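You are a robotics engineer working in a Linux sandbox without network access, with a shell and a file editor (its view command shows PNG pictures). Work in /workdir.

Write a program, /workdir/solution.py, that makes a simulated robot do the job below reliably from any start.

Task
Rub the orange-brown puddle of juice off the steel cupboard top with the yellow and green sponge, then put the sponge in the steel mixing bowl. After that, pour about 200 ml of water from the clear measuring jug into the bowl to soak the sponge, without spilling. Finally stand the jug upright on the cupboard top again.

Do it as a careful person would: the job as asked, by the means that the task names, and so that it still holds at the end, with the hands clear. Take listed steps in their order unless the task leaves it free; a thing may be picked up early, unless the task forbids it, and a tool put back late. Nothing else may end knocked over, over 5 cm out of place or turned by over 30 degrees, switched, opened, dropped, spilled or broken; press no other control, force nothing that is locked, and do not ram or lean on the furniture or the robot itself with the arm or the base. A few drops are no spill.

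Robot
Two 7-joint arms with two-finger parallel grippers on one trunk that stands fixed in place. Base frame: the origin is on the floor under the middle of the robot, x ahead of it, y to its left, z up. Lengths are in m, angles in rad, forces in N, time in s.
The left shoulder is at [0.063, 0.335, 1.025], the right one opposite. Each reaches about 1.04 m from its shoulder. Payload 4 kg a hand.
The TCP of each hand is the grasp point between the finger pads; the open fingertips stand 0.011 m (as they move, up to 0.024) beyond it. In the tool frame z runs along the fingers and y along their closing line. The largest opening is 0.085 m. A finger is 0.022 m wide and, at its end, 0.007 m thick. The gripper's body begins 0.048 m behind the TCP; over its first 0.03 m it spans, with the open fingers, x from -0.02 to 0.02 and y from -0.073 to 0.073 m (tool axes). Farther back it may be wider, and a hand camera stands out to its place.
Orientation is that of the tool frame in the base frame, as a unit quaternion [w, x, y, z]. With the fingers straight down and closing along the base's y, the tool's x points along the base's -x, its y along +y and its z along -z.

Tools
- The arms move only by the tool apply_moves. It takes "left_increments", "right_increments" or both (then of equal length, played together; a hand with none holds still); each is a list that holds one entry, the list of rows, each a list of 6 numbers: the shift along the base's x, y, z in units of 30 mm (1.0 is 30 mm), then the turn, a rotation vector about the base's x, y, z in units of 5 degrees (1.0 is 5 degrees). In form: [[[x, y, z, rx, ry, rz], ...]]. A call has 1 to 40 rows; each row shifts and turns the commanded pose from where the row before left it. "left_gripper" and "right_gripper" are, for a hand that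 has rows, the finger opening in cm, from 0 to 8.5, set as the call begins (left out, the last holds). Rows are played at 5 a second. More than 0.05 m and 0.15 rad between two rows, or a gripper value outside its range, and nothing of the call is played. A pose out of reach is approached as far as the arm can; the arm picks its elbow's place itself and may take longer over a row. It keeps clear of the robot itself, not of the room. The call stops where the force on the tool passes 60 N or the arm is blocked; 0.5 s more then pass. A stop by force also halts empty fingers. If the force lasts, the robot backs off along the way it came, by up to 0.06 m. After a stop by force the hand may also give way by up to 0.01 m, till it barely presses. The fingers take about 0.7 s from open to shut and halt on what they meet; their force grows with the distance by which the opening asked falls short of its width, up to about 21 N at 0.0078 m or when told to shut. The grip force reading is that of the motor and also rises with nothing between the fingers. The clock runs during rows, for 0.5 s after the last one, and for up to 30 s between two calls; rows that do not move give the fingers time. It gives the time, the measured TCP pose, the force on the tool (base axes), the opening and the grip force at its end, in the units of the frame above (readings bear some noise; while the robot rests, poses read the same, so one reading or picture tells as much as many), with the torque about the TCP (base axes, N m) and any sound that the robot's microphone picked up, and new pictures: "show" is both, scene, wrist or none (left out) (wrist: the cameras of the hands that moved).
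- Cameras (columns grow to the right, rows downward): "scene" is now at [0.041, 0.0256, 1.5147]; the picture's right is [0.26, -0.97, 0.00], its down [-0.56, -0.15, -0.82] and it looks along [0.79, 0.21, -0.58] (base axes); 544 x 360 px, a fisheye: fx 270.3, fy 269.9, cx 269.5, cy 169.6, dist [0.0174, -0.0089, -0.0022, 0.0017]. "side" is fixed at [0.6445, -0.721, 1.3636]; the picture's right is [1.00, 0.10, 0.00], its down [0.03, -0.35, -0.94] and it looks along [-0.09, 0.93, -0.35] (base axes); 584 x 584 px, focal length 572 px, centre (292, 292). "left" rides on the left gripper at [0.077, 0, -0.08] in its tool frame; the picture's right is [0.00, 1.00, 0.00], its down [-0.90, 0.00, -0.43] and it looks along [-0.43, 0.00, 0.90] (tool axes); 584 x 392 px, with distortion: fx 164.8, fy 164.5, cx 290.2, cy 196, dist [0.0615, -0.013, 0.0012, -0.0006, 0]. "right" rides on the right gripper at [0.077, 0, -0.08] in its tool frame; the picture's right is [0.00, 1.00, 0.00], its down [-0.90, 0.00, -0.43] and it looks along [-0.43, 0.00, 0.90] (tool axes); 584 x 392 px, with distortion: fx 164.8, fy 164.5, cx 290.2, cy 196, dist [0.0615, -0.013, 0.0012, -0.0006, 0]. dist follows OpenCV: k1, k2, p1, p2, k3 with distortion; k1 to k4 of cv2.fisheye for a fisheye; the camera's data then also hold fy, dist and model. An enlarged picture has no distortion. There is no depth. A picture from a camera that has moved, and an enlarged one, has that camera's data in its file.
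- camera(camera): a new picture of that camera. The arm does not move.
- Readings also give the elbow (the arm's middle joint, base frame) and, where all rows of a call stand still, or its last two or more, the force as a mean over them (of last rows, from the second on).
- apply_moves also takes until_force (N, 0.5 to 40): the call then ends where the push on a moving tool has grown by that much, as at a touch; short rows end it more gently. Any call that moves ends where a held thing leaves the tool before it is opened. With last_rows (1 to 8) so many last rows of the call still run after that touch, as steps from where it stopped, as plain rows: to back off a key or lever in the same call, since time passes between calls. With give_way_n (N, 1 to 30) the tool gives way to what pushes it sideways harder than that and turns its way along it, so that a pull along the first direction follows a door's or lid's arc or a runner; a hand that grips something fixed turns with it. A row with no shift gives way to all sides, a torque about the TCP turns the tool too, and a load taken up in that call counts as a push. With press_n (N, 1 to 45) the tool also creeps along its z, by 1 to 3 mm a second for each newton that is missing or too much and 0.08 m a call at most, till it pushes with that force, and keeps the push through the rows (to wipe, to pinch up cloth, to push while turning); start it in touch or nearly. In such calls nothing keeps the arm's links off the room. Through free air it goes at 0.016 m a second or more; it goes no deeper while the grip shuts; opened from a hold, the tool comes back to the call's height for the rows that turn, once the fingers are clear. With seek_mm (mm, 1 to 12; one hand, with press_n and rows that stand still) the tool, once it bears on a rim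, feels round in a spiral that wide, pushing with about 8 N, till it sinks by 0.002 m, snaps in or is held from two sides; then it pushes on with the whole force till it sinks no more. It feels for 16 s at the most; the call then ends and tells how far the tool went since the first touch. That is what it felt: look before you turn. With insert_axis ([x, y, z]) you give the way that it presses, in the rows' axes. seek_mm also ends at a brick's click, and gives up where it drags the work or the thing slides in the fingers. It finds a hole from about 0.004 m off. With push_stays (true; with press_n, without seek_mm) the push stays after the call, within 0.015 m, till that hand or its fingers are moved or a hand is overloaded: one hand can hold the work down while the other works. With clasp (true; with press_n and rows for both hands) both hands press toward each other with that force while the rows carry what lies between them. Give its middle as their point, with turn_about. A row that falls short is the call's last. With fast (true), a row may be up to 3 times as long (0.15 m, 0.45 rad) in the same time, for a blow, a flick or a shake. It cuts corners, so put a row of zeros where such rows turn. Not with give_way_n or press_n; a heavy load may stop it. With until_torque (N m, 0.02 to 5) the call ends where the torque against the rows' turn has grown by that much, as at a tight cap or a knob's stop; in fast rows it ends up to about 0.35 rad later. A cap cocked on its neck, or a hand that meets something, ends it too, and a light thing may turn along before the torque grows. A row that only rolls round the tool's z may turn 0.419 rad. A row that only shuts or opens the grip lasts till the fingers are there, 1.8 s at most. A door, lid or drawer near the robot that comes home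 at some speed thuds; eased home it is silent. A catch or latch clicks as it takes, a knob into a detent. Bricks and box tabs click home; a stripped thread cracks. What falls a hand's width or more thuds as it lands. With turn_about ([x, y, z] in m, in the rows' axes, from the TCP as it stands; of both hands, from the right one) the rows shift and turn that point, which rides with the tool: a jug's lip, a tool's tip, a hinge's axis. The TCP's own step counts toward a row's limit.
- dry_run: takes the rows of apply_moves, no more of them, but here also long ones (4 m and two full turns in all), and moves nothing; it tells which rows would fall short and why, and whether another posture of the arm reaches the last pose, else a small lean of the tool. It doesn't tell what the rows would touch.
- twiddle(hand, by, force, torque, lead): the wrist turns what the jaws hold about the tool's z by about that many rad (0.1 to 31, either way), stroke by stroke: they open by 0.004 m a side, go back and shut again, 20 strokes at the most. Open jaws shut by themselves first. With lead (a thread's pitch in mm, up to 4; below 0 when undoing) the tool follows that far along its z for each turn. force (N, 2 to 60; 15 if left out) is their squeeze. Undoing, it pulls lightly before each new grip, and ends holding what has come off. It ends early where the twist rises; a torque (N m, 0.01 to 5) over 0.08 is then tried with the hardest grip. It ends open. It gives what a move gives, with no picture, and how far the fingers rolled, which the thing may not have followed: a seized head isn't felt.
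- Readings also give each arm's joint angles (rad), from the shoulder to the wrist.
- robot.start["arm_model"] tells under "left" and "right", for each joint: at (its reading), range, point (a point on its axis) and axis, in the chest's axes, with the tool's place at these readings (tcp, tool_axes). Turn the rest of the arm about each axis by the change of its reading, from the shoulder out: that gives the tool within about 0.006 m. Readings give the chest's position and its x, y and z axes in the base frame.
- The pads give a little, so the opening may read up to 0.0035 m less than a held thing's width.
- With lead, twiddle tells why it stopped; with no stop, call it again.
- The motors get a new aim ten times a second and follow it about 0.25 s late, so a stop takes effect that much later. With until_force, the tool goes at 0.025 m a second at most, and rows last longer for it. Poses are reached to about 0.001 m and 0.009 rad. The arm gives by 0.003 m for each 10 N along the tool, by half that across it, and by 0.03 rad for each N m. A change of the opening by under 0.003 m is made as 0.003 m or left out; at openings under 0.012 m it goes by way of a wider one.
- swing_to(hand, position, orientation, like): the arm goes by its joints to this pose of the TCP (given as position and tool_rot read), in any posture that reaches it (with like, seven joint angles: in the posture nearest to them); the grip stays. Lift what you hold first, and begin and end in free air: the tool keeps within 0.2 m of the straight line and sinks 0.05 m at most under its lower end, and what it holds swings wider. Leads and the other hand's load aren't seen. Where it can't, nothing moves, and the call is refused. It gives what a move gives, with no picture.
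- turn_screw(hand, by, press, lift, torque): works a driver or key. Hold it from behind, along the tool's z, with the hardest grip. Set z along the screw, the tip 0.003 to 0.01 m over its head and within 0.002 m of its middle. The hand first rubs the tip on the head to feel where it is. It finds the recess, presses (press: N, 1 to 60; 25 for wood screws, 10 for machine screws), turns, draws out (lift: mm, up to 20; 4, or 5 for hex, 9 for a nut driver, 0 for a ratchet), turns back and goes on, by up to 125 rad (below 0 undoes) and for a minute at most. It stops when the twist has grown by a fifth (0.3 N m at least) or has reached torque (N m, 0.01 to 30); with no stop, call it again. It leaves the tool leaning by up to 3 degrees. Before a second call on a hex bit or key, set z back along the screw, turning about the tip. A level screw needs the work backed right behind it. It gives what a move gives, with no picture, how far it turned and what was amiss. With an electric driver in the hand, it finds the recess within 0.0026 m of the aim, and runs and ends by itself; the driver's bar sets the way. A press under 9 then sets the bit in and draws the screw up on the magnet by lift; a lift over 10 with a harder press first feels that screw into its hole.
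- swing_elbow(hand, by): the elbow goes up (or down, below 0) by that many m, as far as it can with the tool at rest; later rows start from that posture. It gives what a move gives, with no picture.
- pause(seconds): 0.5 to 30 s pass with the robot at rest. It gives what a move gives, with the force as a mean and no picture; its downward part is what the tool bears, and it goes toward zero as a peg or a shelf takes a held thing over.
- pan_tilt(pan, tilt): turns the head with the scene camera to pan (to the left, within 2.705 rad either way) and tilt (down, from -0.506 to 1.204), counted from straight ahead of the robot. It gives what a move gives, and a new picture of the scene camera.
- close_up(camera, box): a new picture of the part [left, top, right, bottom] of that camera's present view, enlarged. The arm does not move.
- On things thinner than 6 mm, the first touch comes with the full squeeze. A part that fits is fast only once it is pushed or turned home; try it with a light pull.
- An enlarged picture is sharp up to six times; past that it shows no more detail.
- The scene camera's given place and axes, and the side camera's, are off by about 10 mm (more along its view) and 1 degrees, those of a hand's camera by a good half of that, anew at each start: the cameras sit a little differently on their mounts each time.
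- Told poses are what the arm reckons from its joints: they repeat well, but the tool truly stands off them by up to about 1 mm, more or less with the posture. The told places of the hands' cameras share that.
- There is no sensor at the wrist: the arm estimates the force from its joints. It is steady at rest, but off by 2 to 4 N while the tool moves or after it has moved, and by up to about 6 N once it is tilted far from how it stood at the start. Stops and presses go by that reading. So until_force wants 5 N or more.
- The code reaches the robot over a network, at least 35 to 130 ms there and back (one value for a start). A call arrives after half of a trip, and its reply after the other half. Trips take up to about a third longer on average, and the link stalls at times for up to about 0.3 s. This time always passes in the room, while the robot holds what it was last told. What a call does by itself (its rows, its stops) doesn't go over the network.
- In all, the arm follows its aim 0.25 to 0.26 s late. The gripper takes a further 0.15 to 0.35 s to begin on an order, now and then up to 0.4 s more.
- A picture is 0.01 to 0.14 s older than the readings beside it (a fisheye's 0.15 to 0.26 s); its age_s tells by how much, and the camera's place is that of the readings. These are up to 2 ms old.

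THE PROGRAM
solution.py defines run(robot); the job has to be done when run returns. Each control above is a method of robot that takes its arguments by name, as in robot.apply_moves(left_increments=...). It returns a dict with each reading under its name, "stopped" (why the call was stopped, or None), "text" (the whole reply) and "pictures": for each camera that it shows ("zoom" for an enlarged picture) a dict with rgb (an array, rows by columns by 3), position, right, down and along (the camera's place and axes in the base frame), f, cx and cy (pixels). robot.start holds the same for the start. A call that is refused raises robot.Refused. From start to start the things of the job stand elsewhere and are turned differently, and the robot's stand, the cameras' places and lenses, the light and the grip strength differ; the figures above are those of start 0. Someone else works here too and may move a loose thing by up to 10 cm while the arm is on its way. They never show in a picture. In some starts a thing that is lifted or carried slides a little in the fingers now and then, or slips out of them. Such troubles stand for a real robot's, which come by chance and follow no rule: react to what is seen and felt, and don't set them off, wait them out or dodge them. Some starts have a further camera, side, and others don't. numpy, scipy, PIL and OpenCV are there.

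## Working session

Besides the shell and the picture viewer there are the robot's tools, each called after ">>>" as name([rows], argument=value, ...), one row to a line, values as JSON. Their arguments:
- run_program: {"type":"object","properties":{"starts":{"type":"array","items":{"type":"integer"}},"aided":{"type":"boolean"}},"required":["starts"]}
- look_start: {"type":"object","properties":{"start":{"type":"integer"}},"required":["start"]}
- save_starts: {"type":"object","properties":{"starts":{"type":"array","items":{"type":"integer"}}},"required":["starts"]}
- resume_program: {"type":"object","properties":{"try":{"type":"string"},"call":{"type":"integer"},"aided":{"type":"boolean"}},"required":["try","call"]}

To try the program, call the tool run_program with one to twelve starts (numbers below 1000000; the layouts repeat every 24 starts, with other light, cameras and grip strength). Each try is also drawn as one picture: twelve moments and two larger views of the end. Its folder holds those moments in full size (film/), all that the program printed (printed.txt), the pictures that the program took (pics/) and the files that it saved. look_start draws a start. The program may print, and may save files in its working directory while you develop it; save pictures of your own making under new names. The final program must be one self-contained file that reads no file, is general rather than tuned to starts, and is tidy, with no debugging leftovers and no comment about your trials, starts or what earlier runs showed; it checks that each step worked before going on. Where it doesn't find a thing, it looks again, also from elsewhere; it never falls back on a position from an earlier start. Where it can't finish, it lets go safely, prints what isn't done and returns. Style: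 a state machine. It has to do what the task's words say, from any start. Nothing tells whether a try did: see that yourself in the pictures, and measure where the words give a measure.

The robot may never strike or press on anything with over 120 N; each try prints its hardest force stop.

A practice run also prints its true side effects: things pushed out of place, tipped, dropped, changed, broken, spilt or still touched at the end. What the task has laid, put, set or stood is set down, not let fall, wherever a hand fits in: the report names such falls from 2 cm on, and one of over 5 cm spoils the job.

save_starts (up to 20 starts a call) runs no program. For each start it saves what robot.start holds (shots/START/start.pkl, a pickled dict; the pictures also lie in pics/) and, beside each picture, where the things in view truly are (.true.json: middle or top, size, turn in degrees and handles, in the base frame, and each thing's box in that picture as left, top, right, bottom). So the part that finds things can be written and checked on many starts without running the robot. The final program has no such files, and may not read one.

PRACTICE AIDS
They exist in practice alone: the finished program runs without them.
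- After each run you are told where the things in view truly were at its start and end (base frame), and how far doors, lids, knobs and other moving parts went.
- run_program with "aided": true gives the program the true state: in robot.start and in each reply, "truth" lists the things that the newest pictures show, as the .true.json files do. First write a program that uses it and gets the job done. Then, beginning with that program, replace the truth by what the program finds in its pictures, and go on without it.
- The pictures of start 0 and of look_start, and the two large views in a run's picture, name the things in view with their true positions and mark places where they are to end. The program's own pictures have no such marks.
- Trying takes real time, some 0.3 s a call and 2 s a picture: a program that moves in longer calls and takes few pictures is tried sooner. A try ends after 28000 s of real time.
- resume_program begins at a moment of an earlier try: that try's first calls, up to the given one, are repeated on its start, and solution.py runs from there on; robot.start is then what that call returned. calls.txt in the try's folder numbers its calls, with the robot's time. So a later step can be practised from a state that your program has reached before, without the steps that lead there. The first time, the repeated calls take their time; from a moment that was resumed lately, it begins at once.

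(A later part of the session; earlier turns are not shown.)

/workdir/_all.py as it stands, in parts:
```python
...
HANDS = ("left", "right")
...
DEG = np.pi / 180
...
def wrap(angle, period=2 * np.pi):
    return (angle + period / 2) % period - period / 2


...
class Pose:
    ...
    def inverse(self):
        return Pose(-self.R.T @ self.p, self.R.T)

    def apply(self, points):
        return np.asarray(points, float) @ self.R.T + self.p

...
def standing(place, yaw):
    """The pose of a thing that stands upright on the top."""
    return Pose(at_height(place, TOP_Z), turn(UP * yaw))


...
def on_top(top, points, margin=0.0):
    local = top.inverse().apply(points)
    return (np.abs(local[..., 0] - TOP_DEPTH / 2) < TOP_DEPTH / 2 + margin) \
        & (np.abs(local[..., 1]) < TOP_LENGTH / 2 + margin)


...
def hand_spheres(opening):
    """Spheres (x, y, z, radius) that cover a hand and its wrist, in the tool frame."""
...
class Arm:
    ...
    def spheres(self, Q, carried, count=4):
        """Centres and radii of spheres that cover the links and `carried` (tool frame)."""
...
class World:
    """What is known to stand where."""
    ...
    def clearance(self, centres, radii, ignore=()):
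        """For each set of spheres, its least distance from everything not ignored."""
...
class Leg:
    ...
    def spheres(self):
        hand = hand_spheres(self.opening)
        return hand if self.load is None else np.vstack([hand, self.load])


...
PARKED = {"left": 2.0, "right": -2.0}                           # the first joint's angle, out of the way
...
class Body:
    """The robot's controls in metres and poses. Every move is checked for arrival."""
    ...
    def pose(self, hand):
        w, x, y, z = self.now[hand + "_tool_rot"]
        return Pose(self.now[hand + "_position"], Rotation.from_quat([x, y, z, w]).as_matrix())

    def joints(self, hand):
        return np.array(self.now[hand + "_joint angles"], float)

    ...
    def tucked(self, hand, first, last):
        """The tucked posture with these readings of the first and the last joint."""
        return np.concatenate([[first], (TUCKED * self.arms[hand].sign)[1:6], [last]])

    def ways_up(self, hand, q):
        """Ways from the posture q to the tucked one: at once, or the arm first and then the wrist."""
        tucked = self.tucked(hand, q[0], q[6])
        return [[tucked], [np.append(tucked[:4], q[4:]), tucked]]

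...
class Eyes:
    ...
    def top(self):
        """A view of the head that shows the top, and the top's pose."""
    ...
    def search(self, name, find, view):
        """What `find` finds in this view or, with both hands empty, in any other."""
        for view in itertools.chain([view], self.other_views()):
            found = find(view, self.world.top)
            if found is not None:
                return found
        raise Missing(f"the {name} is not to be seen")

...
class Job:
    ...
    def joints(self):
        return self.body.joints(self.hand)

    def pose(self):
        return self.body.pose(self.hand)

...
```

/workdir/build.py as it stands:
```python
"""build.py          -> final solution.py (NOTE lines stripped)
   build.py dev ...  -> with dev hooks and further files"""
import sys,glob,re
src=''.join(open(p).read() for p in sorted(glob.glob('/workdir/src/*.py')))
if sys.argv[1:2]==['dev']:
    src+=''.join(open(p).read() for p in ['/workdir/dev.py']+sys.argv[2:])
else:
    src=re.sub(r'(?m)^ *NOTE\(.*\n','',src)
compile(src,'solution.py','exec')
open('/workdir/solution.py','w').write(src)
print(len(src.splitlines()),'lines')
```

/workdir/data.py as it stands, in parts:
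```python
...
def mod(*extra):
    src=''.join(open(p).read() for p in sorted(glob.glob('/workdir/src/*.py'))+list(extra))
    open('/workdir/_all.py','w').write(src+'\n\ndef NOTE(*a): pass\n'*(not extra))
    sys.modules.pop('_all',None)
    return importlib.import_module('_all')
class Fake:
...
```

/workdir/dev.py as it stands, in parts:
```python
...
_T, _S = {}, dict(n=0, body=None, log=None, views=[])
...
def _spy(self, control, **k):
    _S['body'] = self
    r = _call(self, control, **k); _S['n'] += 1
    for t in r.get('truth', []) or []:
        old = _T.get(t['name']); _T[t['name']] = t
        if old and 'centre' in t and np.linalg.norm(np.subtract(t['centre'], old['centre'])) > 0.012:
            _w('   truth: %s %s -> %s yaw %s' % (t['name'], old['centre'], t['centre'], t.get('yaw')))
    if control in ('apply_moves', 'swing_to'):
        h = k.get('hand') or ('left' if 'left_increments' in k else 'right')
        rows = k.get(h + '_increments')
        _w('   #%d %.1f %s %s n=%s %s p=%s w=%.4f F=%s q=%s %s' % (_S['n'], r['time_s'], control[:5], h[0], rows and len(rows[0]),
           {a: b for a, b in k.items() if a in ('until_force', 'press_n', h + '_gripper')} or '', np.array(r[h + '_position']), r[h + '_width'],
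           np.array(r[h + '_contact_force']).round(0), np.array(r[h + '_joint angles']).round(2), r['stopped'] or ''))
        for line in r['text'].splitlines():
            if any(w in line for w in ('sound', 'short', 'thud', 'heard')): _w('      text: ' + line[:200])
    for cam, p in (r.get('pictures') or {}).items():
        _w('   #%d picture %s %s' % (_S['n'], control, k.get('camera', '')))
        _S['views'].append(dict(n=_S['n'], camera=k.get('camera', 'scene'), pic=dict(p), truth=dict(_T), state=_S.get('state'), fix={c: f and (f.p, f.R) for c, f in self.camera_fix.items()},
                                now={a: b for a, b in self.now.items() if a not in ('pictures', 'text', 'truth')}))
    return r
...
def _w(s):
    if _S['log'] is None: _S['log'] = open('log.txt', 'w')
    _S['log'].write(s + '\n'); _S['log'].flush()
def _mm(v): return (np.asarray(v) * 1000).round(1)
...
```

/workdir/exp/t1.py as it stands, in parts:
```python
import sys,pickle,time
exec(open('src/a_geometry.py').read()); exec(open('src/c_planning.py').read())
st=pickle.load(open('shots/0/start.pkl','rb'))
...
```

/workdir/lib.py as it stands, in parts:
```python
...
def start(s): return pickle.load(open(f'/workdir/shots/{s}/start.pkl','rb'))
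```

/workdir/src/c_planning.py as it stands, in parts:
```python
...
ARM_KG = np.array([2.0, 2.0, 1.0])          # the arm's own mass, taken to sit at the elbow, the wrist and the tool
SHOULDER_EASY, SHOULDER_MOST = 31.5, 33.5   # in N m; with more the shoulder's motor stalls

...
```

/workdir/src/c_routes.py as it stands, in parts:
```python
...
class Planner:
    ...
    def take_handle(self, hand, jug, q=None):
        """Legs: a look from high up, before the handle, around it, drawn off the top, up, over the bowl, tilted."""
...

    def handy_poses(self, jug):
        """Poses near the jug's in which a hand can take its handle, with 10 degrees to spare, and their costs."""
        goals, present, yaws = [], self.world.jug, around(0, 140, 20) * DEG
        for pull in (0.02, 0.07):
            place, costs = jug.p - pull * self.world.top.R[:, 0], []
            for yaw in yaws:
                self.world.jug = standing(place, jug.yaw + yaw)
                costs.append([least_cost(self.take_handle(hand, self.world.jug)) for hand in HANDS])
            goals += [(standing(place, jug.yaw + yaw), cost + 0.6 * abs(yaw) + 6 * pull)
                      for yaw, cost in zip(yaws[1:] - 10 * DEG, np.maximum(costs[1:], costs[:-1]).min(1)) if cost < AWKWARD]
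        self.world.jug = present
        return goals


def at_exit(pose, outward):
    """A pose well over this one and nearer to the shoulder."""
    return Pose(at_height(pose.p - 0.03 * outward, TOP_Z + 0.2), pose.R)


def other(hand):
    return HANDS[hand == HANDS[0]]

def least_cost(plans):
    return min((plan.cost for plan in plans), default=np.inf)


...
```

```bash
cd /workdir && python - <<'E'
def sub(path, old, new):
    s=open(path).read(); assert s.count(old)==1, (path, old, s.count(old)); open(path,'w').write(s.replace(old,new))
sub('src/c_planning.py','31.5, 33.5','32.0, 34.0')
s=open('src/c_routes.py').read()
a=s.index('    def handy_poses'); b=s.index('def at_exit')
s=s[:a]+'''    def handy_poses(self, jug):
        """Poses near the jug's, each with a cost that tells how far it is from one with a handy handle."""
        goals, present, yaws = [], self.world.jug, np.arange(-180, 180, 20) * DEG
        for pull in (0.02, 0.07, 0.12):
            place, costs = jug.p - pull * self.world.top.R[:, 0], []
            if not on_top(self.world.top, place, -0.13):
                continue
            for yaw in yaws:
                self.world.jug = standing(place, jug.yaw + yaw)
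                costs.append([least_cost(self.take_handle(hand, self.world.jug)) for hand in HANDS])
            between = np.maximum(costs, np.roll(costs, -1, 0)).min(1)       # leaves 10 degrees to spare either way
            for yaw in yaws + 10 * DEG:
                still_to_turn = np.abs(wrap(yaws + 10 * DEG - yaw))
                cost = (between + np.where(still_to_turn > 0.01, 4 + 3 * still_to_turn, 0)).min()
                if np.isfinite(cost) and abs(yaw) < 140 * DEG:
                    goals.append((standing(place, jug.yaw + yaw), cost + 0.6 * abs(yaw) + 6 * pull))
        self.world.jug = present
        return goals


'''+s[b:]
open('src/c_routes.py','w').write(s)
sub('dev.py','''    for cam, p in (r.get('pictures') or {}).items():
''','''    job = _S.get('job')
    if job and job.held and r.get('pictures') and control != 'close_up':
        for t in r.get('truth', []) or []:
            if t['name'] == ('sponge' if job.held == 'sponge' else 'measuring jug'):
                tool = self.pose(job.hand).inverse()
                _w('inhand %s %s %s' % (job.held, _mm(tool.apply(t['centre'])), (_mm(tool.apply(t['handles'][0])), t['tilt']) if 'handles' in t else ''))
    for cam, p in (r.get('pictures') or {}).items():
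''')
E
timeout 560 python exp/p1.py 0 1 3 8 10 12 13 16 18 21
```

```text
0 jug ('right', (2.0)) pull 0.07 rest ((2.3), 0.15, 0) pour ((0.3), 'hid 0.00') back 0.7 1
1 jug None turn 28 ('left', (3.1), 10, 0.07, 38) then ('right', (0.9)) pull 0.07 rest ((4.5), 0.08, 20) pour ((1.4), 'hid 0.62') back 2.5 5
3 jug None turn 28 ('right', (3.1), 30, 0.12, 38) then ('left', (1.3)) pull 0.07 rest ((1.1), 0.0, 0) pour ((0.7), 'hid 0.00') back 0.4 7
8 jug ('right', (1.7)) pull 0.00 rest ((5.1), 0.07, 40) pour ((2.3), 'hid 0.86') back 2.2 1
10 jug None turn 42 ('right', (1.4), -30, 0.07, 50) then ('left', (0.4)) pull 0.00 rest ((6.0), 0.0, 0) pour ((1.1), 'hid 0.47') back 5.0 15
12 jug ('right', (3.8)) turn 42 ('right', (4.3), -10, 0.02, 38) then ('right', (3.1)) pull 0.07 rest ((2.3), 0.0, 0) pour ((2.1), 'hid 0.00') back 1.1 10
13 jug None turn 42 ('right', (1.9), 30, 0.07, 38) then ('right', (0.5)) pull 0.00 rest ((1.8), 0.0, 40) pour ((0.4), 'hid 0.00') back 1.3 8
16 jug None turn 14 ('right', (1.8), -30, 0.12, 50) then ('right', (0.6)) pull 0.00 rest ((3.7), 0.0, 20) pour ((1.0), 'hid 0.39') back 2.6 4
18 jug None turn 28 ('right', (1.8), -30, 0.07, 30) then ('right', (0.2)) pull 0.00 rest ((4.5), 0.13, 20) pour ((1.3), 'hid 0.68') back 2.3 9
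21 jug None turn 28 ('right', (1.8), -10, 0.07, 38) then ('right', (0.6)) pull 0.03 rest ((0.7), 0.0, 0) pour ((0.3), 'hid 0.00') back 0.5 9
```

```bash
cd /workdir && python build.py dev && cat > brief.py <<'E'
"""brief.py RUN : one short digest per start"""
import sys,glob,re
for d in sorted(glob.glob(f'/workdir/runs/{sys.argv[1]}_start*'),key=lambda d:int(d.split('start')[1])):
    L=open(d+'/log.txt').read().splitlines(); st=[l.split()[1] for l in L if l.startswith('==') and 'go_on' not in l]
    short=dict(begin='',look_around='',measure_puddle='',survey='S',fetch_sponge='fs',wipe='W',check_top='c',stow_sponge='st',lay_sponge='lay',fetch_jug='fj',turn_jug='TURN',rest_jug='r',read_jug='rd',carry_jug='cj',pour='P',stand_jug='sj',recover='REC',finish='fin',give_up='GIVEUP',change_grip='CG')
    print(d.split('/')[-1],' '.join(filter(None,[short.get(s,s) for s in st]))[:230])
    g=[l.split()[1] for l in L if l.startswith('gauge')]; w=[re.search(r'\((\d+) ml',l)[1] for l in L if re.match('jug (left|right)',l)]
    pk=[l.split()[2] for l in L if l.startswith('peak')]; wt=[l.split()[-1][:5] for l in L if l.startswith('pour ')]
    print('     gauge',*g[:8],'| wrist',*w[:8],'| tilt',*[f'{a}>{b}' for a,b in zip(wt,pk)],'| left',*[l[5:] for l in L if l.startswith('left ')])
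    P=open(d+'/printed.txt').read().splitlines(); seen=[]
    for p in P:
        if p not in seen and not p.startswith('Poured'): seen.append(p)
    for p in seen[:6]: print('     !',p[:150],'x%d'%P.count(p))
E
```

```text
1871 lines
```

>>> run_program(starts=[0,1,2,3,4,5,6,7,8,10,11,12], aided=true)

```text
start 0: the program ran to its end; ended at 357 s after 147 calls; force stops 0; side effects: none; picture: runs/023_start0/film.png
truly, at the start (base frame, m): sponge middle [0.732, -0.164, 0.916]; bowl top [0.556, 0.222, 0.904], turned 169.0 degrees; measuring jug middle [0.869, 0.178, 0.972], turned -50.0 degrees; steel mixing bowl middle [0.556, 0.222, 0.962], turned 169.0 degrees; steel cupboard top top [0.742, -0.05, 0.9], turned -90.0 degrees
truly, at the end (base frame, m): sponge middle [0.567, 0.235, 0.924]; bowl top [0.556, 0.222, 0.904], turned 169.0 degrees; measuring jug middle [0.806, 0.076, 0.972], turned -57.0 degrees; steel mixing bowl middle [0.556, 0.222, 0.962], turned 169.0 degrees; steel cupboard top top [0.742, -0.05, 0.9], turned -90.0 degrees
truly, parts that move: left steel cupboard sliding door slides from 0 (shut) to 640 (open) mm: 0 at the start, 0 to 0 on the way, 0 at the end
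Poured about 258 ml.

start 1: the program ran to its end; ended at 369 s after 143 calls; force stops 0; side effects: none; picture: runs/023_start1/film.png
truly, at the start (base frame, m): sponge middle [0.7, -0.267, 0.916]; bowl top [0.643, 0.258, 0.904], turned -84.0 degrees; measuring jug middle [0.941, 0.119, 0.972], turned 154.0 degrees; steel mixing bowl middle [0.643, 0.258, 0.962], turned -84.0 degrees; steel cupboard top top [0.742, -0.05, 0.9], turned -90.0 degrees
truly, at the end (base frame, m): sponge middle [0.646, 0.261, 0.92]; measuring jug middle [0.772, 0.06, 0.972], turned 176.0 degrees; steel mixing bowl middle [0.643, 0.258, 0.962], turned -84.0 degrees; steel cupboard top top [0.742, -0.05, 0.9], turned -90.0 degrees
truly, parts that move: left steel cupboard sliding door slides from 0 (shut) to 640 (open) mm: 0 at the start, 0 to 0 on the way, 0 at the end
Poured about 199 ml.

start 2: the program ran to its end; ended at 266 s after 104 calls; force stops 0; side effects: none; picture: runs/023_start2/film.png
truly, at the start (base frame, m): sponge middle [0.531, -0.474, 0.916]; bowl top [0.669, 0.153, 0.904], turned 162.0 degrees; measuring jug middle [0.964, -0.145, 0.972], turned -81.0 degrees; steel mixing bowl middle [0.669, 0.153, 0.962], turned 162.0 degrees; steel cupboard top top [0.792, -0.1, 0.9], turned -90.0 degrees
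truly, at the end (base frame, m): sponge middle [0.686, 0.164, 0.926]; bowl top [0.669, 0.153, 0.904], turned 162.0 degrees; measuring jug middle [0.901, -0.15, 0.972], turned -81.0 degrees; steel mixing bowl middle [0.669, 0.153, 0.962], turned 162.0 degrees; steel cupboard top top [0.792, -0.1, 0.9], turned -90.0 degrees
truly, parts that move: right steel cupboard sliding door slides from 0 (shut) to 640 (open) mm: 0 at the start, 0 to 0 on the way, 0 at the end; left steel cupboard sliding door slides from 0 (shut) to 640 (open) mm: 0 at the start, 0 to 0 on the way, 0 at the end
Poured about 194 ml.

start 3: the program ran to its end; ended at 332 s after 124 calls; force stops 0; side effects: none; picture: runs/023_start3/film.png
truly, at the start (base frame, m): sponge middle [0.554, -0.475, 0.916]; bowl top [0.559, 0.208, 0.904], turned -11.0 degrees; measuring jug middle [0.964, -0.159, 0.972], turned 27.0 degrees; steel mixing bowl middle [0.559, 0.208, 0.962], turned -11.0 degrees; steel cupboard top top [0.742, -0.1, 0.9], turned -90.0 degrees
truly, at the end (base frame, m): sponge middle [0.566, 0.213, 0.921]; bowl top [0.559, 0.208, 0.904], turned -11.0 degrees; measuring jug middle [0.776, -0.122, 0.972], turned 61.0 degrees; steel mixing bowl middle [0.559, 0.208, 0.962], turned -11.0 degrees; steel cupboard top top [0.742, -0.1, 0.9], turned -90.0 degrees
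truly, parts that move: spray bottle trigger turns from 0 (shut) to 20 (open) degrees: -0 at the start, -0 to -0 on the way, -0 at the end; right steel cupboard sliding door slides from 0 (shut) to 640 (open) mm: 0 at the start, 0 to 0 on the way, 0 at the end; left steel cupboard sliding door slides from 0 (shut) to 640 (open) mm: 0 at the start, 0 to 0 on the way, 0 at the end
Poured about 201 ml.

start 4: the program ran to its end; ended at 326 s after 127 calls; force stops 0; side effects: none; picture: runs/023_start4/film.png
truly, at the start (base frame, m): sponge middle [0.696, -0.339, 0.916]; bowl top [0.645, 0.295, 0.904], turned 17.0 degrees; measuring jug middle [0.794, -0.111, 0.972], turned 156.0 degrees; steel mixing bowl middle [0.645, 0.295, 0.962], turned 17.0 degrees; steel cupboard top top [0.792, -0.1, 0.9], turned -90.0 degrees
truly, at the end (base frame, m): sponge middle [0.649, 0.298, 0.92]; bowl top [0.645, 0.295, 0.904], turned 17.0 degrees; measuring jug middle [0.796, -0.113, 0.972], turned 177.0 degrees; steel mixing bowl middle [0.645, 0.295, 0.962], turned 17.0 degrees; steel cupboard top top [0.792, -0.1, 0.9], turned -90.0 degrees
truly, parts that move: right steel cupboard sliding door slides from 0 (shut) to 640 (open) mm: 0 at the start, 0 to 0 on the way, 0 at the end; left steel cupboard sliding door slides from 0 (shut) to 640 (open) mm: 0 at the start, 0 to 0 on the way, 0 at the end
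Poured about 203 ml.

start 5: the program ran to its end; ended at 332 s after 126 calls; force stops 0; side effects: none; picture: runs/023_start5/film.png
truly, at the start (base frame, m): sponge middle [0.785, -0.239, 0.916]; bowl top [0.601, 0.27, 0.904], turned -7.0 degrees; measuring jug middle [0.85, 0.031, 0.972], turned 112.0 degrees; steel mixing bowl middle [0.601, 0.27, 0.962], turned -7.0 degrees; steel cupboard top top [0.742, -0.05, 0.9], turned -90.0 degrees
truly, at the end (base frame, m): sponge middle [0.604, 0.269, 0.92]; measuring jug middle [0.842, 0.032, 0.972], turned 85.0 degrees; steel mixing bowl middle [0.601, 0.27, 0.962], turned -8.0 degrees; steel cupboard top top [0.742, -0.05, 0.9], turned -90.0 degrees
truly, parts that move: left steel cupboard sliding door slides from 0 (shut) to 640 (open) mm: 0 at the start, 0 to 0 on the way, 0 at the end
Poured about 196 ml.

start 6: the program ran to its end; ended at 220 s after 93 calls; force stops 0; side effects: none; picture: runs/023_start6/film.png
truly, at the start (base frame, m): sponge middle [0.486, -0.219, 0.916]; bowl top [0.649, 0.309, 0.904], turned 18.0 degrees; measuring jug middle [0.769, -0.154, 0.972], turned -98.0 degrees; steel mixing bowl middle [0.649, 0.309, 0.962], turned 18.0 degrees; steel cupboard top top [0.742, -0.05, 0.9], turned -90.0 degrees
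truly, at the end (base frame, m): sponge middle [0.651, 0.311, 0.92]; measuring jug middle [0.713, -0.221, 0.972], turned -140.0 degrees; steel mixing bowl middle [0.649, 0.309, 0.962], turned 18.0 degrees; steel cupboard top top [0.742, -0.05, 0.9], turned -90.0 degrees; tea towel middle [0.798, -0.5, 0.903], its own corners [[0.684, -0.667, 0.901], [0.689, -0.665, 0.903], [0.688, -0.658, 0.904], [0.688, -0.654, 0.906]], 27% lying open
truly, parts that move: right steel cupboard sliding door slides from 0 (shut) to 640 (open) mm: 0 at the start, 0 to 0 on the way, 0 at the end; left steel cupboard sliding door slides from 0 (shut) to 640 (open) mm: 0 at the start, 0 to 0 on the way, 0 at the end
read_jug: the jug's water is not to be seen here
survey: no clear way for the left arm
survey: no clear way for the left arm
survey: no clear way for the left arm
survey: no clear way for the left arm
survey: no clear way for the left arm
survey: no clear way for the left arm
survey: no clear way for the left arm
survey: no clear way for the left arm
finish: no clear way for the left arm
finish: no clear way for the left arm
finish: no clear way for the left arm
finish: no clear way for the left arm
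finish: no clear way for the left arm
finish: no clear way for the left arm
finish: no clear way for the left arm
finish: no clear way for the left arm
finish: no clear way for the left arm
finish: no clear way for the left arm
finish: no clear way for the left arm
finish: no clear way for the left arm
Poured about 439 ml.
Not done: stand the jug on the top

start 7: the program ran to its end; ended at 258 s after 104 calls; force stops 0; side effects: none; picture: runs/023_start7/film.png
truly, at the start (base frame, m): sponge middle [0.61, -0.32, 0.916]; bowl top [0.582, 0.26, 0.904], turned 50.0 degrees; measuring jug middle [0.878, -0.207, 0.972], turned 155.0 degrees; steel mixing bowl middle [0.582, 0.26, 0.962], turned 50.0 degrees; steel cupboard top top [0.742, -0.05, 0.9], turned -90.0 degrees
truly, at the end (base frame, m): sponge middle [0.591, 0.271, 0.923]; bowl top [0.582, 0.26, 0.904], turned 50.0 degrees; measuring jug middle [0.774, -0.181, 0.972], turned 176.0 degrees; steel mixing bowl middle [0.582, 0.26, 0.962], turned 50.0 degrees; steel cupboard top top [0.742, -0.05, 0.9], turned -90.0 degrees
truly, parts that move: right steel cupboard sliding door slides from 0 (shut) to 640 (open) mm: 0 at the start, 0 to 0 on the way, 0 at the end; left steel cupboard sliding door slides from 0 (shut) to 640 (open) mm: 0 at the start, 0 to 0 on the way, 0 at the end
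Poured about 208 ml.

start 8: the program ran to its end; ended at 402 s after 162 calls; force stops 0; side effects: none; picture: runs/023_start8/film.png
truly, at the start (base frame, m): sponge middle [0.782, -0.199, 0.916]; bowl top [0.633, 0.38, 0.904], turned -60.0 degrees; measuring jug middle [0.842, -0.004, 0.972], turned 139.0 degrees; steel mixing bowl middle [0.633, 0.38, 0.962], turned -60.0 degrees; steel cupboard top top [0.792, 0.0, 0.9], turned -90.0 degrees; spray bottle trigger middle [0.861, -0.68, 1.125], turned to -0.0 degrees (shut 0.0, open 20.0)
truly, at the end (base frame, m): sponge middle [0.638, 0.384, 0.92]; bowl top [0.633, 0.38, 0.904], turned -60.0 degrees; measuring jug middle [0.861, -0.002, 0.972], turned 75.0 degrees; steel mixing bowl middle [0.633, 0.38, 0.962], turned -60.0 degrees; steel cupboard top top [0.792, 0.0, 0.9], turned -90.0 degrees
truly, parts that move: spray bottle trigger turns from 0 (shut) to 20 (open) degrees: -0 at the start, -0 to -0 on the way, -0 at the end; left steel cupboard sliding door slides from 0 (shut) to 640 (open) mm: 0 at the start, 0 to 0 on the way, 0 at the end
carry_jug: the bowl is not to be seen
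carry_jug: the bowl is not to be seen
Poured about 202 ml.

start 10: the program ran to its end; ended at 388 s after 161 calls; force stops 0; side effects: none; picture: runs/023_start10/film.png
truly, at the start (base frame, m): sponge middle [0.547, -0.25, 0.916]; measuring jug middle [0.719, -0.135, 0.972], turned -62.0 degrees; steel mixing bowl middle [0.619, 0.409, 0.962], turned 98.0 degrees; steel cupboard top top [0.742, 0.0, 0.9], turned -90.0 degrees
truly, at the end (base frame, m): sponge middle [0.632, 0.411, 0.923]; measuring jug middle [0.706, -0.175, 0.972], turned 172.0 degrees; steel mixing bowl middle [0.619, 0.409, 0.962], turned 98.0 degrees; steel cupboard top top [0.742, 0.0, 0.9], turned -90.0 degrees
truly, parts that move: right steel cupboard sliding door slides from 0 (shut) to 640 (open) mm: 0 at the start, 0 to 0 on the way, 0 at the end; left steel cupboard sliding door slides from 0 (shut) to 640 (open) mm: 0 at the start, 0 to 0 on the way, 0 at the end
carry_jug: the bowl is not to be seen
carry_jug: the bowl is not to be seen
carry_jug: the bowl is not to be seen
carry_jug: the bowl is not to be seen
carry_jug: the bowl is not to be seen
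carry_jug: the bowl is not to be seen
carry_jug: the bowl is not to be seen
carry_jug: the bowl is not to be seen
carry_jug: the bowl is not to be seen
Not done: pour the water
Not done: stand the jug on the top

start 11: the program ran to its end; ended at 366 s after 139 calls; force stops 0; side effects: none; picture: runs/023_start11/film.png
truly, at the start (base frame, m): sponge middle [0.527, -0.414, 0.916]; measuring jug middle [0.866, -0.236, 0.972], turned -137.0 degrees; steel mixing bowl middle [0.701, 0.283, 0.962], turned -101.0 degrees; steel cupboard top top [0.742, -0.1, 0.9], turned -90.0 degrees
truly, at the end (base frame, m): sponge middle [0.704, 0.284, 0.92]; bowl top [0.701, 0.283, 0.904], turned -101.0 degrees; measuring jug middle [0.795, -0.312, 0.972], turned -58.0 degrees; steel mixing bowl middle [0.701, 0.283, 0.962], turned -101.0 degrees; steel cupboard top top [0.742, -0.1, 0.9], turned -90.0 degrees
truly, parts that move: right steel cupboard sliding door slides from 0 (shut) to 640 (open) mm: 0 at the start, 0 to 0 on the way, 0 at the end; spray bottle trigger turns from 0 (shut) to 20 (open) degrees: -0 at the start, -0 to -0 on the way, -0 at the end
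Poured about 235 ml.

start 12: the program ran to its end; ended at 0 s after 0 calls; force stops 0; side effects: none; picture: runs/023_start12/film.png
truly, at the start (base frame, m): sponge middle [0.56, -0.3, 0.916]; measuring jug middle [0.941, -0.079, 0.972], turned -50.0 degrees; steel mixing bowl middle [0.705, 0.345, 0.962], turned -178.0 degrees; steel cupboard top top [0.792, 0.0, 0.9], turned -90.0 degrees
truly, at the end (base frame, m): sponge middle [0.56, -0.3, 0.916]; measuring jug middle [0.941, -0.079, 0.972], turned -50.0 degrees; steel mixing bowl middle [0.705, 0.345, 0.962], turned -178.0 degrees; steel cupboard top top [0.792, 0.0, 0.9], turned -90.0 degrees
look_around: no clear way for the left arm
look_around: no clear way for the left arm
look_around: no clear way for the left arm
look_around: no clear way for the left arm
look_around: no clear way for the left arm
look_around: no clear way for the left arm
look_around: no clear way for the left arm
look_around: no clear way for the left arm
look_around: no clear way for the left arm
look_around: no clear way for the left arm
look_around: no clear way for the left arm
look_around: no clear way for the left arm
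finish: no clear way for the left arm
finish: no clear way for the left arm
finish: no clear way for the left arm
finish: no clear way for the left arm
finish: no clear way for the left arm
finish: no clear way for the left arm
finish: no clear way for the left arm
finish: no clear way for the left arm
finish: no clear way for the left arm
finish: no clear way for the left arm
finish: no clear way for the left arm
finish: no clear way for the left arm
Not done: wipe the juice up
Not done: put the sponge in the bowl
Not done: pour the water
Not done: stand the jug on the top
```

```bash
cd /workdir && python brief.py 023 | grep -v '     !'; for s in 0 6 11; do echo "--- $s"; awk '/== read_jug/{f=1} f' runs/023_start$s/log.txt | grep -E '^(jug|inhand)' | sed 's/ *| err handle.*centre/ err/; s/  */ /g' | cut -c1-190 | head -16; done
```

```text
023_start0 S fs W c st S fj r rd cj CG sj S fj r rd cj P r rd cj P r rd cj P r rd sj S fin
     gauge 582 572 536 448 313 | wrist 576 577 573 583 | tilt 53.96>54.17 58.47>58.28 61.4>61.56 | left [] 1.0
023_start1 S fs W c st lay S fs st S fj TURN S fj r rd cj P r rd cj P r rd sj S fin
     gauge 584 441 385 | wrist 581 604 590 | tilt 53.44>53.65 55.92>55.86 | left [] 1.0
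023_start2 S fs W c st S fj r rd cj P r rd cj P r rd sj S fin
     gauge 542 428 349 | wrist 534 540 | tilt 55.23>54.88 58.46>58.34 | left [] 1.0
023_start3 S fs W c st S fj TURN S fj r rd cj P r rd cj P r rd sj S fin
     gauge 589 482 388 | wrist 580 584 583 | tilt 53.21>53.16 56.97>56.91 | left [] 1.0
023_start4 S fs W c st lay S fs st S fj r rd cj P r rd cj P r rd sj S fin
     gauge 458 319 255 | wrist 460 471 | tilt 59.04>58.79 61.52>61.75 | left [] 1.0
023_start5 S fs W c st lay S fs st S fj r rd cj P r rd cj P r rd sj S fin
     gauge 458 335 262 | wrist 463 460 | tilt 59.04>58.81 62.31>61.97 | left [] 1.0
023_start6 S fs W c st S fj r rd cj P r rd REC r rd sj S REC S REC S REC S REC S REC S REC S REC S REC GIVEUP REC fin REC fin REC fin REC fin REC fin REC fin REC fin REC fin REC fin REC fin REC fin REC fin REC
     gauge 517 77 | wrist 501 512 | tilt 56.35>56.42 | left [] 1.0
023_start7 S fs W c st S fj r rd cj P r rd cj P r rd sj S fin
     gauge 444 290 236 | wrist 439 445 | tilt 59.70>60.14 62.20>62.52 | left [] 1.0
023_start8 S fs W c st lay S fs st S fj TURN S fj r rd cj cj P r rd cj REC r rd cj REC r rd cj P r rd sj S fin
     gauge 590 537 539 530 388 | wrist 604 604 610 | tilt 53.16>53.10 56.34>55.95 | left [] 1.0
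023_start10 S fs W c st S fj TURN S fj r rd cj REC r rd cj REC r rd cj REC r rd cj cj P r rd cj REC r rd cj REC r rd cj REC r rd cj REC r rd cj REC r rd cj REC GIVEUP REC r sj fin
     gauge 557 557 559 558 473 472 476 471 | wrist 543 553 555 | tilt 54.56>54.48 | left [] 1.0
023_start11 S fs W c st lay S fs st S fj r rd cj P r rd cj P r rd cj P r rd sj S fin
     gauge 598 502 471 363 | wrist 615 604 | tilt 52.83>52.67 54.33>54.27 57.19>57.39 | left [] 1.0
023_start12 REC REC REC REC REC REC REC REC REC REC REC REC GIVEUP REC fin REC fin REC fin REC fin REC fin REC fin REC fin REC fin REC fin REC fin REC fin REC fin REC
     gauge | wrist | tilt | left
--- 0
inhand jug [-41.9 -75.9 21.9] (array([-23.2, 2.6, 20.2]), 6)
jug scene [0.799 0.067 0.914] yaw 140.1 tilt 5.1 fit 0.59 level 0.0756 (582 ml) wfit 0.72 | moved [ 10.7 -11.4 -13.1] [ 2.2 4.7 10.9] err [ 9.9 1.6 -4.3] yaw 7.1 truetilt 6
inhand jug [-41.8 -75.8 21.6] (array([-23.2, 2.6, 20. ]), 6)
inhand jug [-41.8 -75.8 21.6] (array([-23.2, 2.6, 20. ]), 6)
jug scene [0.804 0.086 0.897] yaw 123.0 tilt 0.5 fit 0.66 level 0.0758 (585 ml) wfit 0.73 err [ 7. 1.1 -2.6] yaw -1.0 truetilt 0
jug right [0.795 0.085 0.898] yaw 123.0 tilt 0.3 fit 0.69 level 0.0744 (573 ml) wfit 0.74 | moved [-8.8 -0.9 -1.8] [ 0.2 -0.1 -0. ] err [-1.6 -0.4 -1.9] yaw -1.0 truetilt 0
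jug right [0.796 0.085 0.898] yaw 123.1 tilt 0.3 fit 0.60 level 0.0756 (583 ml) wfit 0.73 | moved [ 1.3 -0.1 -1.7] [ 0.1 -0.3 0.2] err [-0.3 -0.7 -1.8] yaw -0.9 truetilt 0
inhand jug [-36.6 -77.1 23.3] (array([-19.3, 2.2, 23. ]), 4)
jug scene [0.794 0.075 0.929] yaw 144.7 tilt 3.9 fit 0.56 level 0.0743 (572 ml) wfit 0.78 | moved [ -1.7 -10.5 -1.2] [ 1.6 3.6 21.2] err [3. 3.2 2.8] yaw 15.7 truetilt 4
inhand jug [-36.6 -77.1 23.2] (array([-19.4, 2.2, 22.9]), 4)
inhand jug [-36.6 -77.1 23.2] (array([-19.4, 2.2, 22.9]), 4)
inhand jug [-37.8 -75.9 21.9] (array([-18.8, 2.1, 22.7]), 1)
inhand jug [-37.8 -75.9 21.9] (array([-18.8, 2.1, 22.7]), 1)
inhand jug [-37.6 -76.6 22.2] (array([-19.3, 1.9, 22.9]), 2)
jug scene [0.823 0.093 0.935] yaw 109.6 tilt 0.9 fit 0.69 level 0.0702 (536 ml) wfit 0.79 | moved [26.8 7.3 4.5] [ 0.7 0.5 -13.7] err [ 1. -0.3 3.2] yaw 1.6 truetilt 2
inhand jug [-37.7 -76.6 22.2] (array([-19.4, 1.9, 23. ]), 2)
--- 6
inhand jug [-37.1 -77.9 19.9] (array([-22.6, 1.8, 18.6]), 3)
jug scene [ 0.719 -0.103 0.926] yaw 61.5 tilt 3.4 fit 0.48 level 0.0680 (517 ml) wfit 0.44 | moved [-8.2 -4.3 -4.2] [ 1.7 2.9 -20.5] err [-6.8 1.9 -0.5] yaw -23.5 truetilt 3
inhand jug [-37.1 -77.9 19.9] (array([-22.6, 1.8, 18.6]), 3)
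inhand jug [-37.1 -77.9 19.9] (array([-22.6, 1.8, 18.6]), 3)
inhand jug [-40.4 -76. 16. ] (array([-22.2, 2.7, 18.5]), 2)
inhand jug [-40.4 -76. 16. ] (array([-22.2, 2.7, 18.5]), 2)
inhand jug [-39.6 -77.2 15.7] (array([-23. , 2.7, 18.7]), 1)
jug scene [ 0.605 -0.14 0.944] yaw 76.4 tilt 2.9 fit 0.28 level 0.0153 (80 ml) wfit 0.56 | moved [ -1. -13.6 13.5] [ 2.2 1.8 -5.5] err [ 36. -10.7 14.1] yaw -31.6 truetilt 1
jug scene [ 0.609 -0.141 0.953] yaw 74.9 tilt 14.6 fit 0.32 level 0.1146 (935 ml) wfit 0.32 | moved [ 2.8 -14.3 22.5] [-14.2 3.3 -6.7] err [19.7 -5.5 21. ] yaw -33.1 truetilt 1
inhand jug [-40.9 -76.3 16.8] (array([-22.7, 2.3, 19. ]), 2)
jug scene [ 0.711 -0.192 0.937] yaw 73.6 tilt 4.0 fit 0.30 level 0.0145 (74 ml) wfit 0.49 | moved [16.1 -2.7 7.2] [ 3.7 1.1 11.6] err [ 56.4 -14.4 8.9] yaw -14.4 truetilt 2
jug scene [ 0.673 -0.181 0.959] yaw 78.4 tilt 30.6 fit 0.47 level 0.0149 (77 ml) wfit 0.69 | moved [-22.2 8.5 29.8] [27.7 12.8 13.8] err [50.8 -0.5 23.7] yaw -9.6 truetilt 2
--- 11
inhand jug [-35.3 -79. 16.1] (array([-22.5, 0.2, 17.6]), 2)
jug scene [ 0.779 -0.31 0.934] yaw 127.4 tilt 1.4 fit 0.63 level 0.0773 (598 ml) wfit 0.65 | moved [-4.8 -9.5 2.8] [1. 1.4 4. ] err [ 0.1 -2.6 3.1] yaw -0.6 truetilt 2
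inhand jug [-35.3 -79. 16.1] (array([-22.5, 0.2, 17.6]), 1)
inhand jug [-35.3 -79. 16.1] (array([-22.5, 0.2, 17.6]), 1)
inhand jug [-34.4 -79.2 18.9] (array([-22.2, -0.2, 17.7]), 1)
inhand jug [-34.4 -79.2 18.9] (array([-21.8, 0.3, 18.6]), 1)
inhand jug [-34.8 -79.8 16.6] (array([-21.9, 0.1, 18.1]), 2)
jug scene [ 0.785 -0.305 0.937] yaw 124.8 tilt 0.9 fit 0.63 level 0.0663 (502 ml) wfit 0.72 | moved [ 1.2 -2.2 4.9] [ 0.1 -0.4 1.1] err [ 0.7 -3. 2.2] yaw 0.8 truetilt 2
inhand jug [-34.7 -79.7 16.6] (array([-22.7, 0.3, 18.3]), 2)
inhand jug [-34.7 -79.7 16.6] (array([-22.7, 0.3, 18.3]), 2)
inhand jug [-35.1 -80.2 16.7] (array([-22.6, 0.2, 18.7]), 1)
inhand jug [-35.1 -80.2 16.7] (array([-22.6, 0.2, 18.7]), 1)
inhand jug [-34. -78.9 16.4] (array([-22.1, 0.5, 17.7]), 2)
jug scene [ 0.79 -0.304 0.932] yaw 123.8 tilt 1.9 fit 0.60 level 0.0627 (471 ml) wfit 0.69 | moved [ 7. -4.3 -0.1] [ 0.9 -1.1 0.6] err [ 7.3 -4.5 -3.6] yaw -0.2 truetilt 2
inhand jug [-34.1 -78.9 16.4] (array([-22. , -0.4, 18.2]), 2)
inhand jug [-34.1 -78.9 16.4] (array([-22. , -0.4, 18.2]), 2)
```

```bash
cd /workdir && for s in 8 10; do echo "--- $s"; awk '/== carry_jug/{f=1} f' runs/023_start$s/log.txt | grep -E '^bowl' | cut -c1-100 | head -16 | paste - - | sed 's/  */ /g'; done; awk '/== stand_jug/{f=1} f' runs/023_start6/log.txt | grep '#' | cut -c1-150| head -8; python - <<'E'
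import sys; sys.path.insert(0,'/workdir')
import data,cv2,numpy as np,pickle
M=data.mod(); from _all import *
np.set_printoptions(precision=3,suppress=True,linewidth=200)
for s in range(24):
    st=pickle.load(open(f'shots/{s}/start.pkl','rb')); b=Body(data.Fake(st),World())
    for h in HANDS:
        here=b.joints(h); arm=b.arms[h]; q=b.tucked(h,PARKED[h]*arm.sign[0],here[6]); route=b.ways_up(h,here)[0]+[q]
        way=np.vstack([np.linspace(a,c,30) for a,c in zip([here]+route,route)]); c,r=arm.spheres(way,hand_spheres(0.085)); g=b.world.clearance(c,r)
        if g.min()<0.08 or abs(here[0])>1: print(s,h,here,b.pose(h).p,g[0].round(3),g.min().round(3),g.argmin(),arm.sign)
E
```

```text
--- 8
bowl scene [0.602 0.37 0.9 ] fit 0.62 seen 0.39 err [-31.4 -10. ]	bowl left [0.768 0.264 0.9 ] fit 0.13 seen 0.11 err [ 135.3 -116.2]
bowl scene [0.638 0.38 0.9 ] fit 0.49 seen 1.00 err [4.5 0.2]	bowl left [0.637 0.383 0.9 ] fit 0.49 seen 0.68 err [4. 2.7]
bowl scene [0.638 0.381 0.9 ] fit 0.50 seen 1.00 err [4.5 0.9]	bowl left [0.637 0.383 0.9 ] fit 0.48 seen 0.68 err [4.3 2.8]
bowl scene [0.637 0.38 0.9 ] fit 0.56 seen 1.00 err [ 4.2 -0. ]	bowl left [0.654 0.394 0.9 ] fit 0.39 seen 0.65 err [21. 14.4]
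bowl scene [0.569 0.369 0.9 ] fit 0.60 seen 0.28 err [-64.2 -10.7]	bowl left [0.767 0.268 0.9 ] fit 0.12 seen 0.12 err [ 133.9 -112.4]
bowl scene [0.587 0.369 0.9 ] fit 0.61 seen 0.29 err [-45.6 -10.7]	bowl left [0.768 0.266 0.9 ] fit 0.12 seen 0.12 err [ 134.9 -114. ]
bowl scene [0.636 0.379 0.9 ] fit 0.63 seen 0.71 err [ 2.6 -0.8]	bowl left [0.768 0.272 0.9 ] fit 0.07 seen 0.06 err [ 134.7 -107.8]
bowl scene [0.64 0.381 0.9 ] fit 0.55 seen 1.00 err [6.6 0.9]	bowl left [0.635 0.38 0.9 ] fit 0.44 seen 0.60 err [ 1.6 -0.1]
--- 10
bowl scene [0.556 0.396 0.9 ] fit 0.55 seen 0.33 err [-63. -13.]	bowl left [0.493 0.282 0.9 ] fit 0.00 seen 0.00 err [-125.9 -126.6]
bowl scene [0.584 0.398 0.9 ] fit 0.66 seen 0.32 err [-35.2 -11. ]	bowl left [0.493 0.282 0.9 ] fit 0.00 seen 0.00 err [-125.9 -126.6]
bowl scene [0.563 0.396 0.9 ] fit 0.67 seen 0.28 err [-56.3 -13. ]	bowl left [0.493 0.282 0.9 ] fit 0.00 seen 0.00 err [-125.9 -126.6]
bowl scene [0.484 0.543 0.9 ] fit 0.48 seen 0.46 err [-134.8 134. ]	bowl left [0.493 0.282 0.9 ] fit 0.00 seen 0.00 err [-125.9 -126.6]
bowl scene [0.619 0.409 0.9 ] fit 0.62 seen 0.83 err [0.4 0.5]	bowl left [0.615 0.409 0.9 ] fit 0.59 seen 1.00 err [-4.2 0.1]
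bowl scene [0.622 0.409 0.9 ] fit 0.58 seen 0.89 err [3.2 0.2]	bowl left [0.615 0.409 0.9 ] fit 0.59 seen 1.00 err [-3.9 0.2]
bowl scene [0.62 0.409 0.9 ] fit 0.50 seen 0.64 err [1. 0.4]	bowl left [0.619 0.406 0.9 ] fit 0.50 seen 0.61 err [ 0.3 -2.7]
bowl scene [0.484 0.542 0.9 ] fit 0.48 seen 0.46 err [-135.4 133.3]	bowl left [0.49 0.279 0.9 ] fit 0.00 seen 0.00 err [-129. -129.6]
   #89 210.8 apply l n=11  p=[ 0.643 -0.271  1.033] w=0.0129 F=[ -1.  -4. -12.] q=[ 1.24  1.12  0.38  1.34 -0.92 -1.02  0.46] 
   #90 213.6 apply l n=11 {'until_force': 6} p=[ 0.644 -0.271  1.005] w=0.0099 F=[-2. -3. -5.] q=[ 1.23  1.18  0.38  1.33 -0.9  -1.06  0.42] 
   #91 216.8 apply l n=7 {'left_gripper': 2.8} p=[ 0.643 -0.271  1.004] w=0.0277 F=[-3. -2. -5.] q=[ 1.23  1.18  0.39  1.33 -0.9  -1.06  0.42] 
   #92 218.5 apply l n=6  p=[ 0.579 -0.246  0.991] w=0.0277 F=[ 0. -2. -6.] q=[ 1.32  1.14  0.36  1.54 -0.92 -1.2   0.33] 
   #93 220.1 apply l n=5  p=[ 0.58  -0.247  1.139] w=0.0277 F=[-2.  1. -7.] q=[ 1.35  0.86  0.39  1.55 -0.94 -1.03  0.57] 
0 left [ 0.508  0.045 -0.012  1.201  0.     1.895  2.623] [0.335 0.172 1.236] 0.08 0.08 0 [-1.  1.  1.  1.  1.  1.  1.]
0 right [ 0.578  0.23  -0.126  0.984  0.03   1.93   2.452] [ 0.365 -0.09   1.236] 0.08 0.08 0 [ 1.  1. -1.  1. -1.  1. -1.]
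1 left [ 0.433  0.023 -0.066  1.223  0.002  1.895  2.642] [0.329 0.182 1.236] 0.08 0.08 0 [-1.  1.  1.  1.  1.  1.  1.]
1 right [ 0.688  0.264 -0.005  0.935  0.002  1.943  2.45 ] [ 0.369 -0.073  1.236] 0.08 0.08 0 [ 1.  1. -1.  1. -1.  1. -1.]
2 left [ 0.637  0.213 -0.023  1.004  0.005  1.925  2.484] [0.364 0.096 1.236] 0.08 0.08 0 [-1.  1.  1.  1.  1.  1.  1.]
2 right [0.534 0.047 0.014 1.197 0.    1.895 2.621] [ 0.335 -0.171  1.236] 0.08 0.08 0 [ 1.  1. -1.  1. -1.  1. -1.]
3 left [ 0.464  0.108 -0.12   1.134  0.014  1.902  2.56 ] [0.347 0.146 1.236] 0.08 0.08 0 [-1.  1.  1.  1.  1.  1.  1.]
3 right [ 0.532  0.148 -0.089  1.086  0.014  1.909  2.527] [ 0.354 -0.127  1.236] 0.08 0.08 0 [ 1.  1. -1.  1. -1.  1. -1.]
4 left [ 0.567 -0.007  0.091  1.253  0.     1.894  2.663] [0.323 0.193 1.236] 0.08 0.08 0 [-1.  1.  1.  1.  1.  1.  1.]
4 right [ 0.639  0.23  -0.007  0.885  0.002  2.026  2.498] [ 0.362 -0.102  1.263] 0.08 0.08 0 [ 1.  1. -1.  1. -1.  1. -1.]
5 left [ 0.433  0.035 -0.082  1.211  0.003  1.892  2.628] [0.332 0.176 1.236] 0.08 0.08 0 [-1.  1.  1.  1.  1.  1.  1.]
5 right [-0.082  0.133  0.682  1.127 -0.089  1.911 -2.412] [ 0.344 -0.534  1.236] 0.08 0.08 0 [ 1.  1. -1.  1. -1.  1. -1.]
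6 left [ 0.525 -0.024  0.063  1.271  0.002  1.894  2.679] [0.318 0.201 1.236] 0.08 0.08 0 [-1.  1.  1.  1.  1.  1.  1.]
6 right [ 0.52   0.133 -0.086  1.103  0.012  1.906  2.541] [ 0.352 -0.134  1.236] 0.08 0.08 0 [ 1.  1. -1.  1. -1.  1. -1.]
7 left [ 0.351  0.08  -0.218  1.166  0.017  1.897  2.581] [0.34  0.16  1.236] 0.08 0.08 0 [-1.  1.  1.  1.  1.  1.  1.]
7 right [ 0.532  0.15  -0.087  1.082  0.012  1.908  2.525] [ 0.355 -0.126  1.236] 0.08 0.08 0 [ 1.  1. -1.  1. -1.  1. -1.]
8 left [ 0.618 -0.112  0.202  1.279  0.024  1.972  2.735] [0.289 0.24  1.257] 0.08 0.08 0 [-1.  1.  1.  1.  1.  1.  1.]
8 right [-0.513  0.478  0.075  0.606 -0.04   2.053 -2.581] [ 0.467 -0.573  1.236] 0.08 0.08 0 [ 1.  1. -1.  1. -1.  1. -1.]
9 left [-1.459 -0.218 -1.042  1.309 -0.202  1.934 -2.787] [0.32  0.331 1.236] 0.08 0.08 0 [-1.  1.  1.  1.  1.  1.  1.]
9 right [ 0.822  0.457 -0.002  0.639  0.002  2.042  2.318] [0.377 0.013 1.236] 0.08 0.08 0 [ 1.  1. -1.  1. -1.  1. -1.]
10 left [ 1.072 -0.136  0.548  1.351  0.075  1.906  2.637] [0.297 0.231 1.236] 0.08 0.062 29 [-1.  1.  1.  1.  1.  1.  1.]
10 right [ 0.674  0.264 -0.03   0.934  0.007  1.944  2.443] [ 0.369 -0.072  1.236] 0.08 0.08 0 [ 1.  1. -1.  1. -1.  1. -1.]
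11 left [ 0.438  0.065 -0.105  1.18   0.007  1.897  2.601] [0.338 0.165 1.236] 0.08 0.08 0 [-1.  1.  1.  1.  1.  1.  1.]
11 right [ 0.511  0.119 -0.082  1.119  0.01   1.904  2.552] [ 0.349 -0.14   1.236] 0.08 0.08 0 [ 1.  1. -1.  1. -1.  1. -1.]
12 left [ 1.908 -0.175  1.178  1.295  0.173  1.909  2.466] [0.318 0.201 1.236] 0.08 -0.107 31 [-1.  1.  1.  1.  1.  1.  1.]
12 right [ 0.625  0.188 -0.012  1.035  0.002  1.918  2.506] [ 0.36  -0.107  1.236] 0.08 0.08 0 [ 1.  1. -1.  1. -1.  1. -1.]
13 left [ 0.398  0.108 -0.202  1.133  0.024  1.902  2.552] [0.346 0.147 1.236] 0.08 0.08 0 [-1.  1.  1.  1.  1.  1.  1.]
13 right [-0.236  0.129  0.641  1.126 -0.082  1.909 -2.299] [ 0.317 -0.567  1.236] 0.08 0.08 0 [ 1.  1. -1.  1. -1.  1. -1.]
14 left [ 0.731 -0.024  0.258  1.269  0.007  1.895  2.669] [0.32  0.198 1.236] 0.08 0.08 0 [-1.  1.  1.  1.  1.  1.  1.]
14 right [-0.021  0.131  0.686  1.127 -0.089  1.911 -2.468] [ 0.355 -0.518  1.236] 0.08 0.08 0 [ 1.  1. -1.  1. -1.  1. -1.]
15 left [0.494 0.012 0.003 1.236 0.    1.895 2.651] [0.327 0.186 1.236] 0.08 0.08 0 [-1.  1.  1.  1.  1.  1.  1.]
15 right [ 0.597  0.204 -0.07   1.016  0.016  1.923  2.484] [ 0.362 -0.101  1.236] 0.08 0.08 0 [ 1.  1. -1.  1. -1.  1. -1.]
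16 left [ 0.906  0.442  0.218  0.67  -0.103  2.037  2.386] [ 0.376 -0.006  1.237] 0.08 0.08 0 [-1.  1.  1.  1.  1.  1.  1.]
16 right [-1.297 -0.246 -0.764  1.37  -0.182  1.944 -2.66 ] [ 0.287 -0.359  1.236] 0.08 0.08 0 [ 1.  1. -1.  1. -1.  1. -1.]
17 left [ 0.515  0.044 -0.003  1.204  0.     1.895  2.625] [0.334 0.173 1.235] 0.08 0.08 0 [-1.  1.  1.  1.  1.  1.  1.]
17 right [-0.269  0.124  0.476  1.122 -0.061  1.908 -2.419] [ 0.339 -0.541  1.236] 0.08 0.08 0 [ 1.  1. -1.  1. -1.  1. -1.]
18 left [ 0.545  0.148 -0.075  1.084  0.01   1.909  2.529] [0.354 0.126 1.236] 0.08 0.08 0 [-1.  1.  1.  1.  1.  1.  1.]
18 right [-0.222  0.129  0.62   1.126 -0.08   1.909 -2.33 ] [ 0.324 -0.56   1.236] 0.08 0.08 0 [ 1.  1. -1.  1. -1.  1. -1.]
19 left [ 0.354  0.03  -0.134  1.131  0.003  1.979  2.655] [0.325 0.19  1.261] 0.08 0.08 0 [-1.  1.  1.  1.  1.  1.  1.]
19 right [ 0.543  0.164 -0.091  1.065  0.016  1.911  2.513] [ 0.357 -0.12   1.236] 0.08 0.08 0 [ 1.  1. -1.  1. -1.  1. -1.]
20 left [ 0.813 -0.122  0.37   1.203  0.049  2.049  2.717] [0.282 0.249 1.279] 0.08 0.08 0 [-1.  1.  1.  1.  1.  1.  1.]
20 right [ 0.773  0.349  0.037  0.81  -0.014  1.981  2.398] [ 0.375 -0.033  1.236] 0.08 0.08 0 [ 1.  1. -1.  1. -1.  1. -1.]
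21 left [0.534 0.04  0.017 1.204 0.    1.895 2.628] [0.334 0.173 1.236] 0.08 0.08 0 [-1.  1.  1.  1.  1.  1.  1.]
21 right [ 0.62   0.199 -0.03   1.021  0.007  1.922  2.494] [ 0.362 -0.103  1.236] 0.08 0.08 0 [ 1.  1. -1.  1. -1.  1. -1.]
22 left [ 0.82  -0.079  0.351  1.318  0.028  1.897  2.679] [0.307 0.218 1.236] 0.08 0.08 0 [-1.  1.  1.  1.  1.  1.  1.]
22 right [ 0.709  0.291 -0.003  0.897  0.002  1.955  2.429] [ 0.371 -0.06   1.236] 0.08 0.08 0 [ 1.  1. -1.  1. -1.  1. -1.]
23 left [ 0.946 -0.042  0.461  1.286  0.021  1.895  2.663] [0.317 0.203 1.236] 0.08 0.08 0 [-1.  1.  1.  1.  1.  1.  1.]
23 right [ 0.637  0.229 -0.04   0.983  0.009  1.93   2.468] [ 0.366 -0.089  1.236] 0.08 0.08 0 [ 1.  1. -1.  1. -1.  1. -1.]
```

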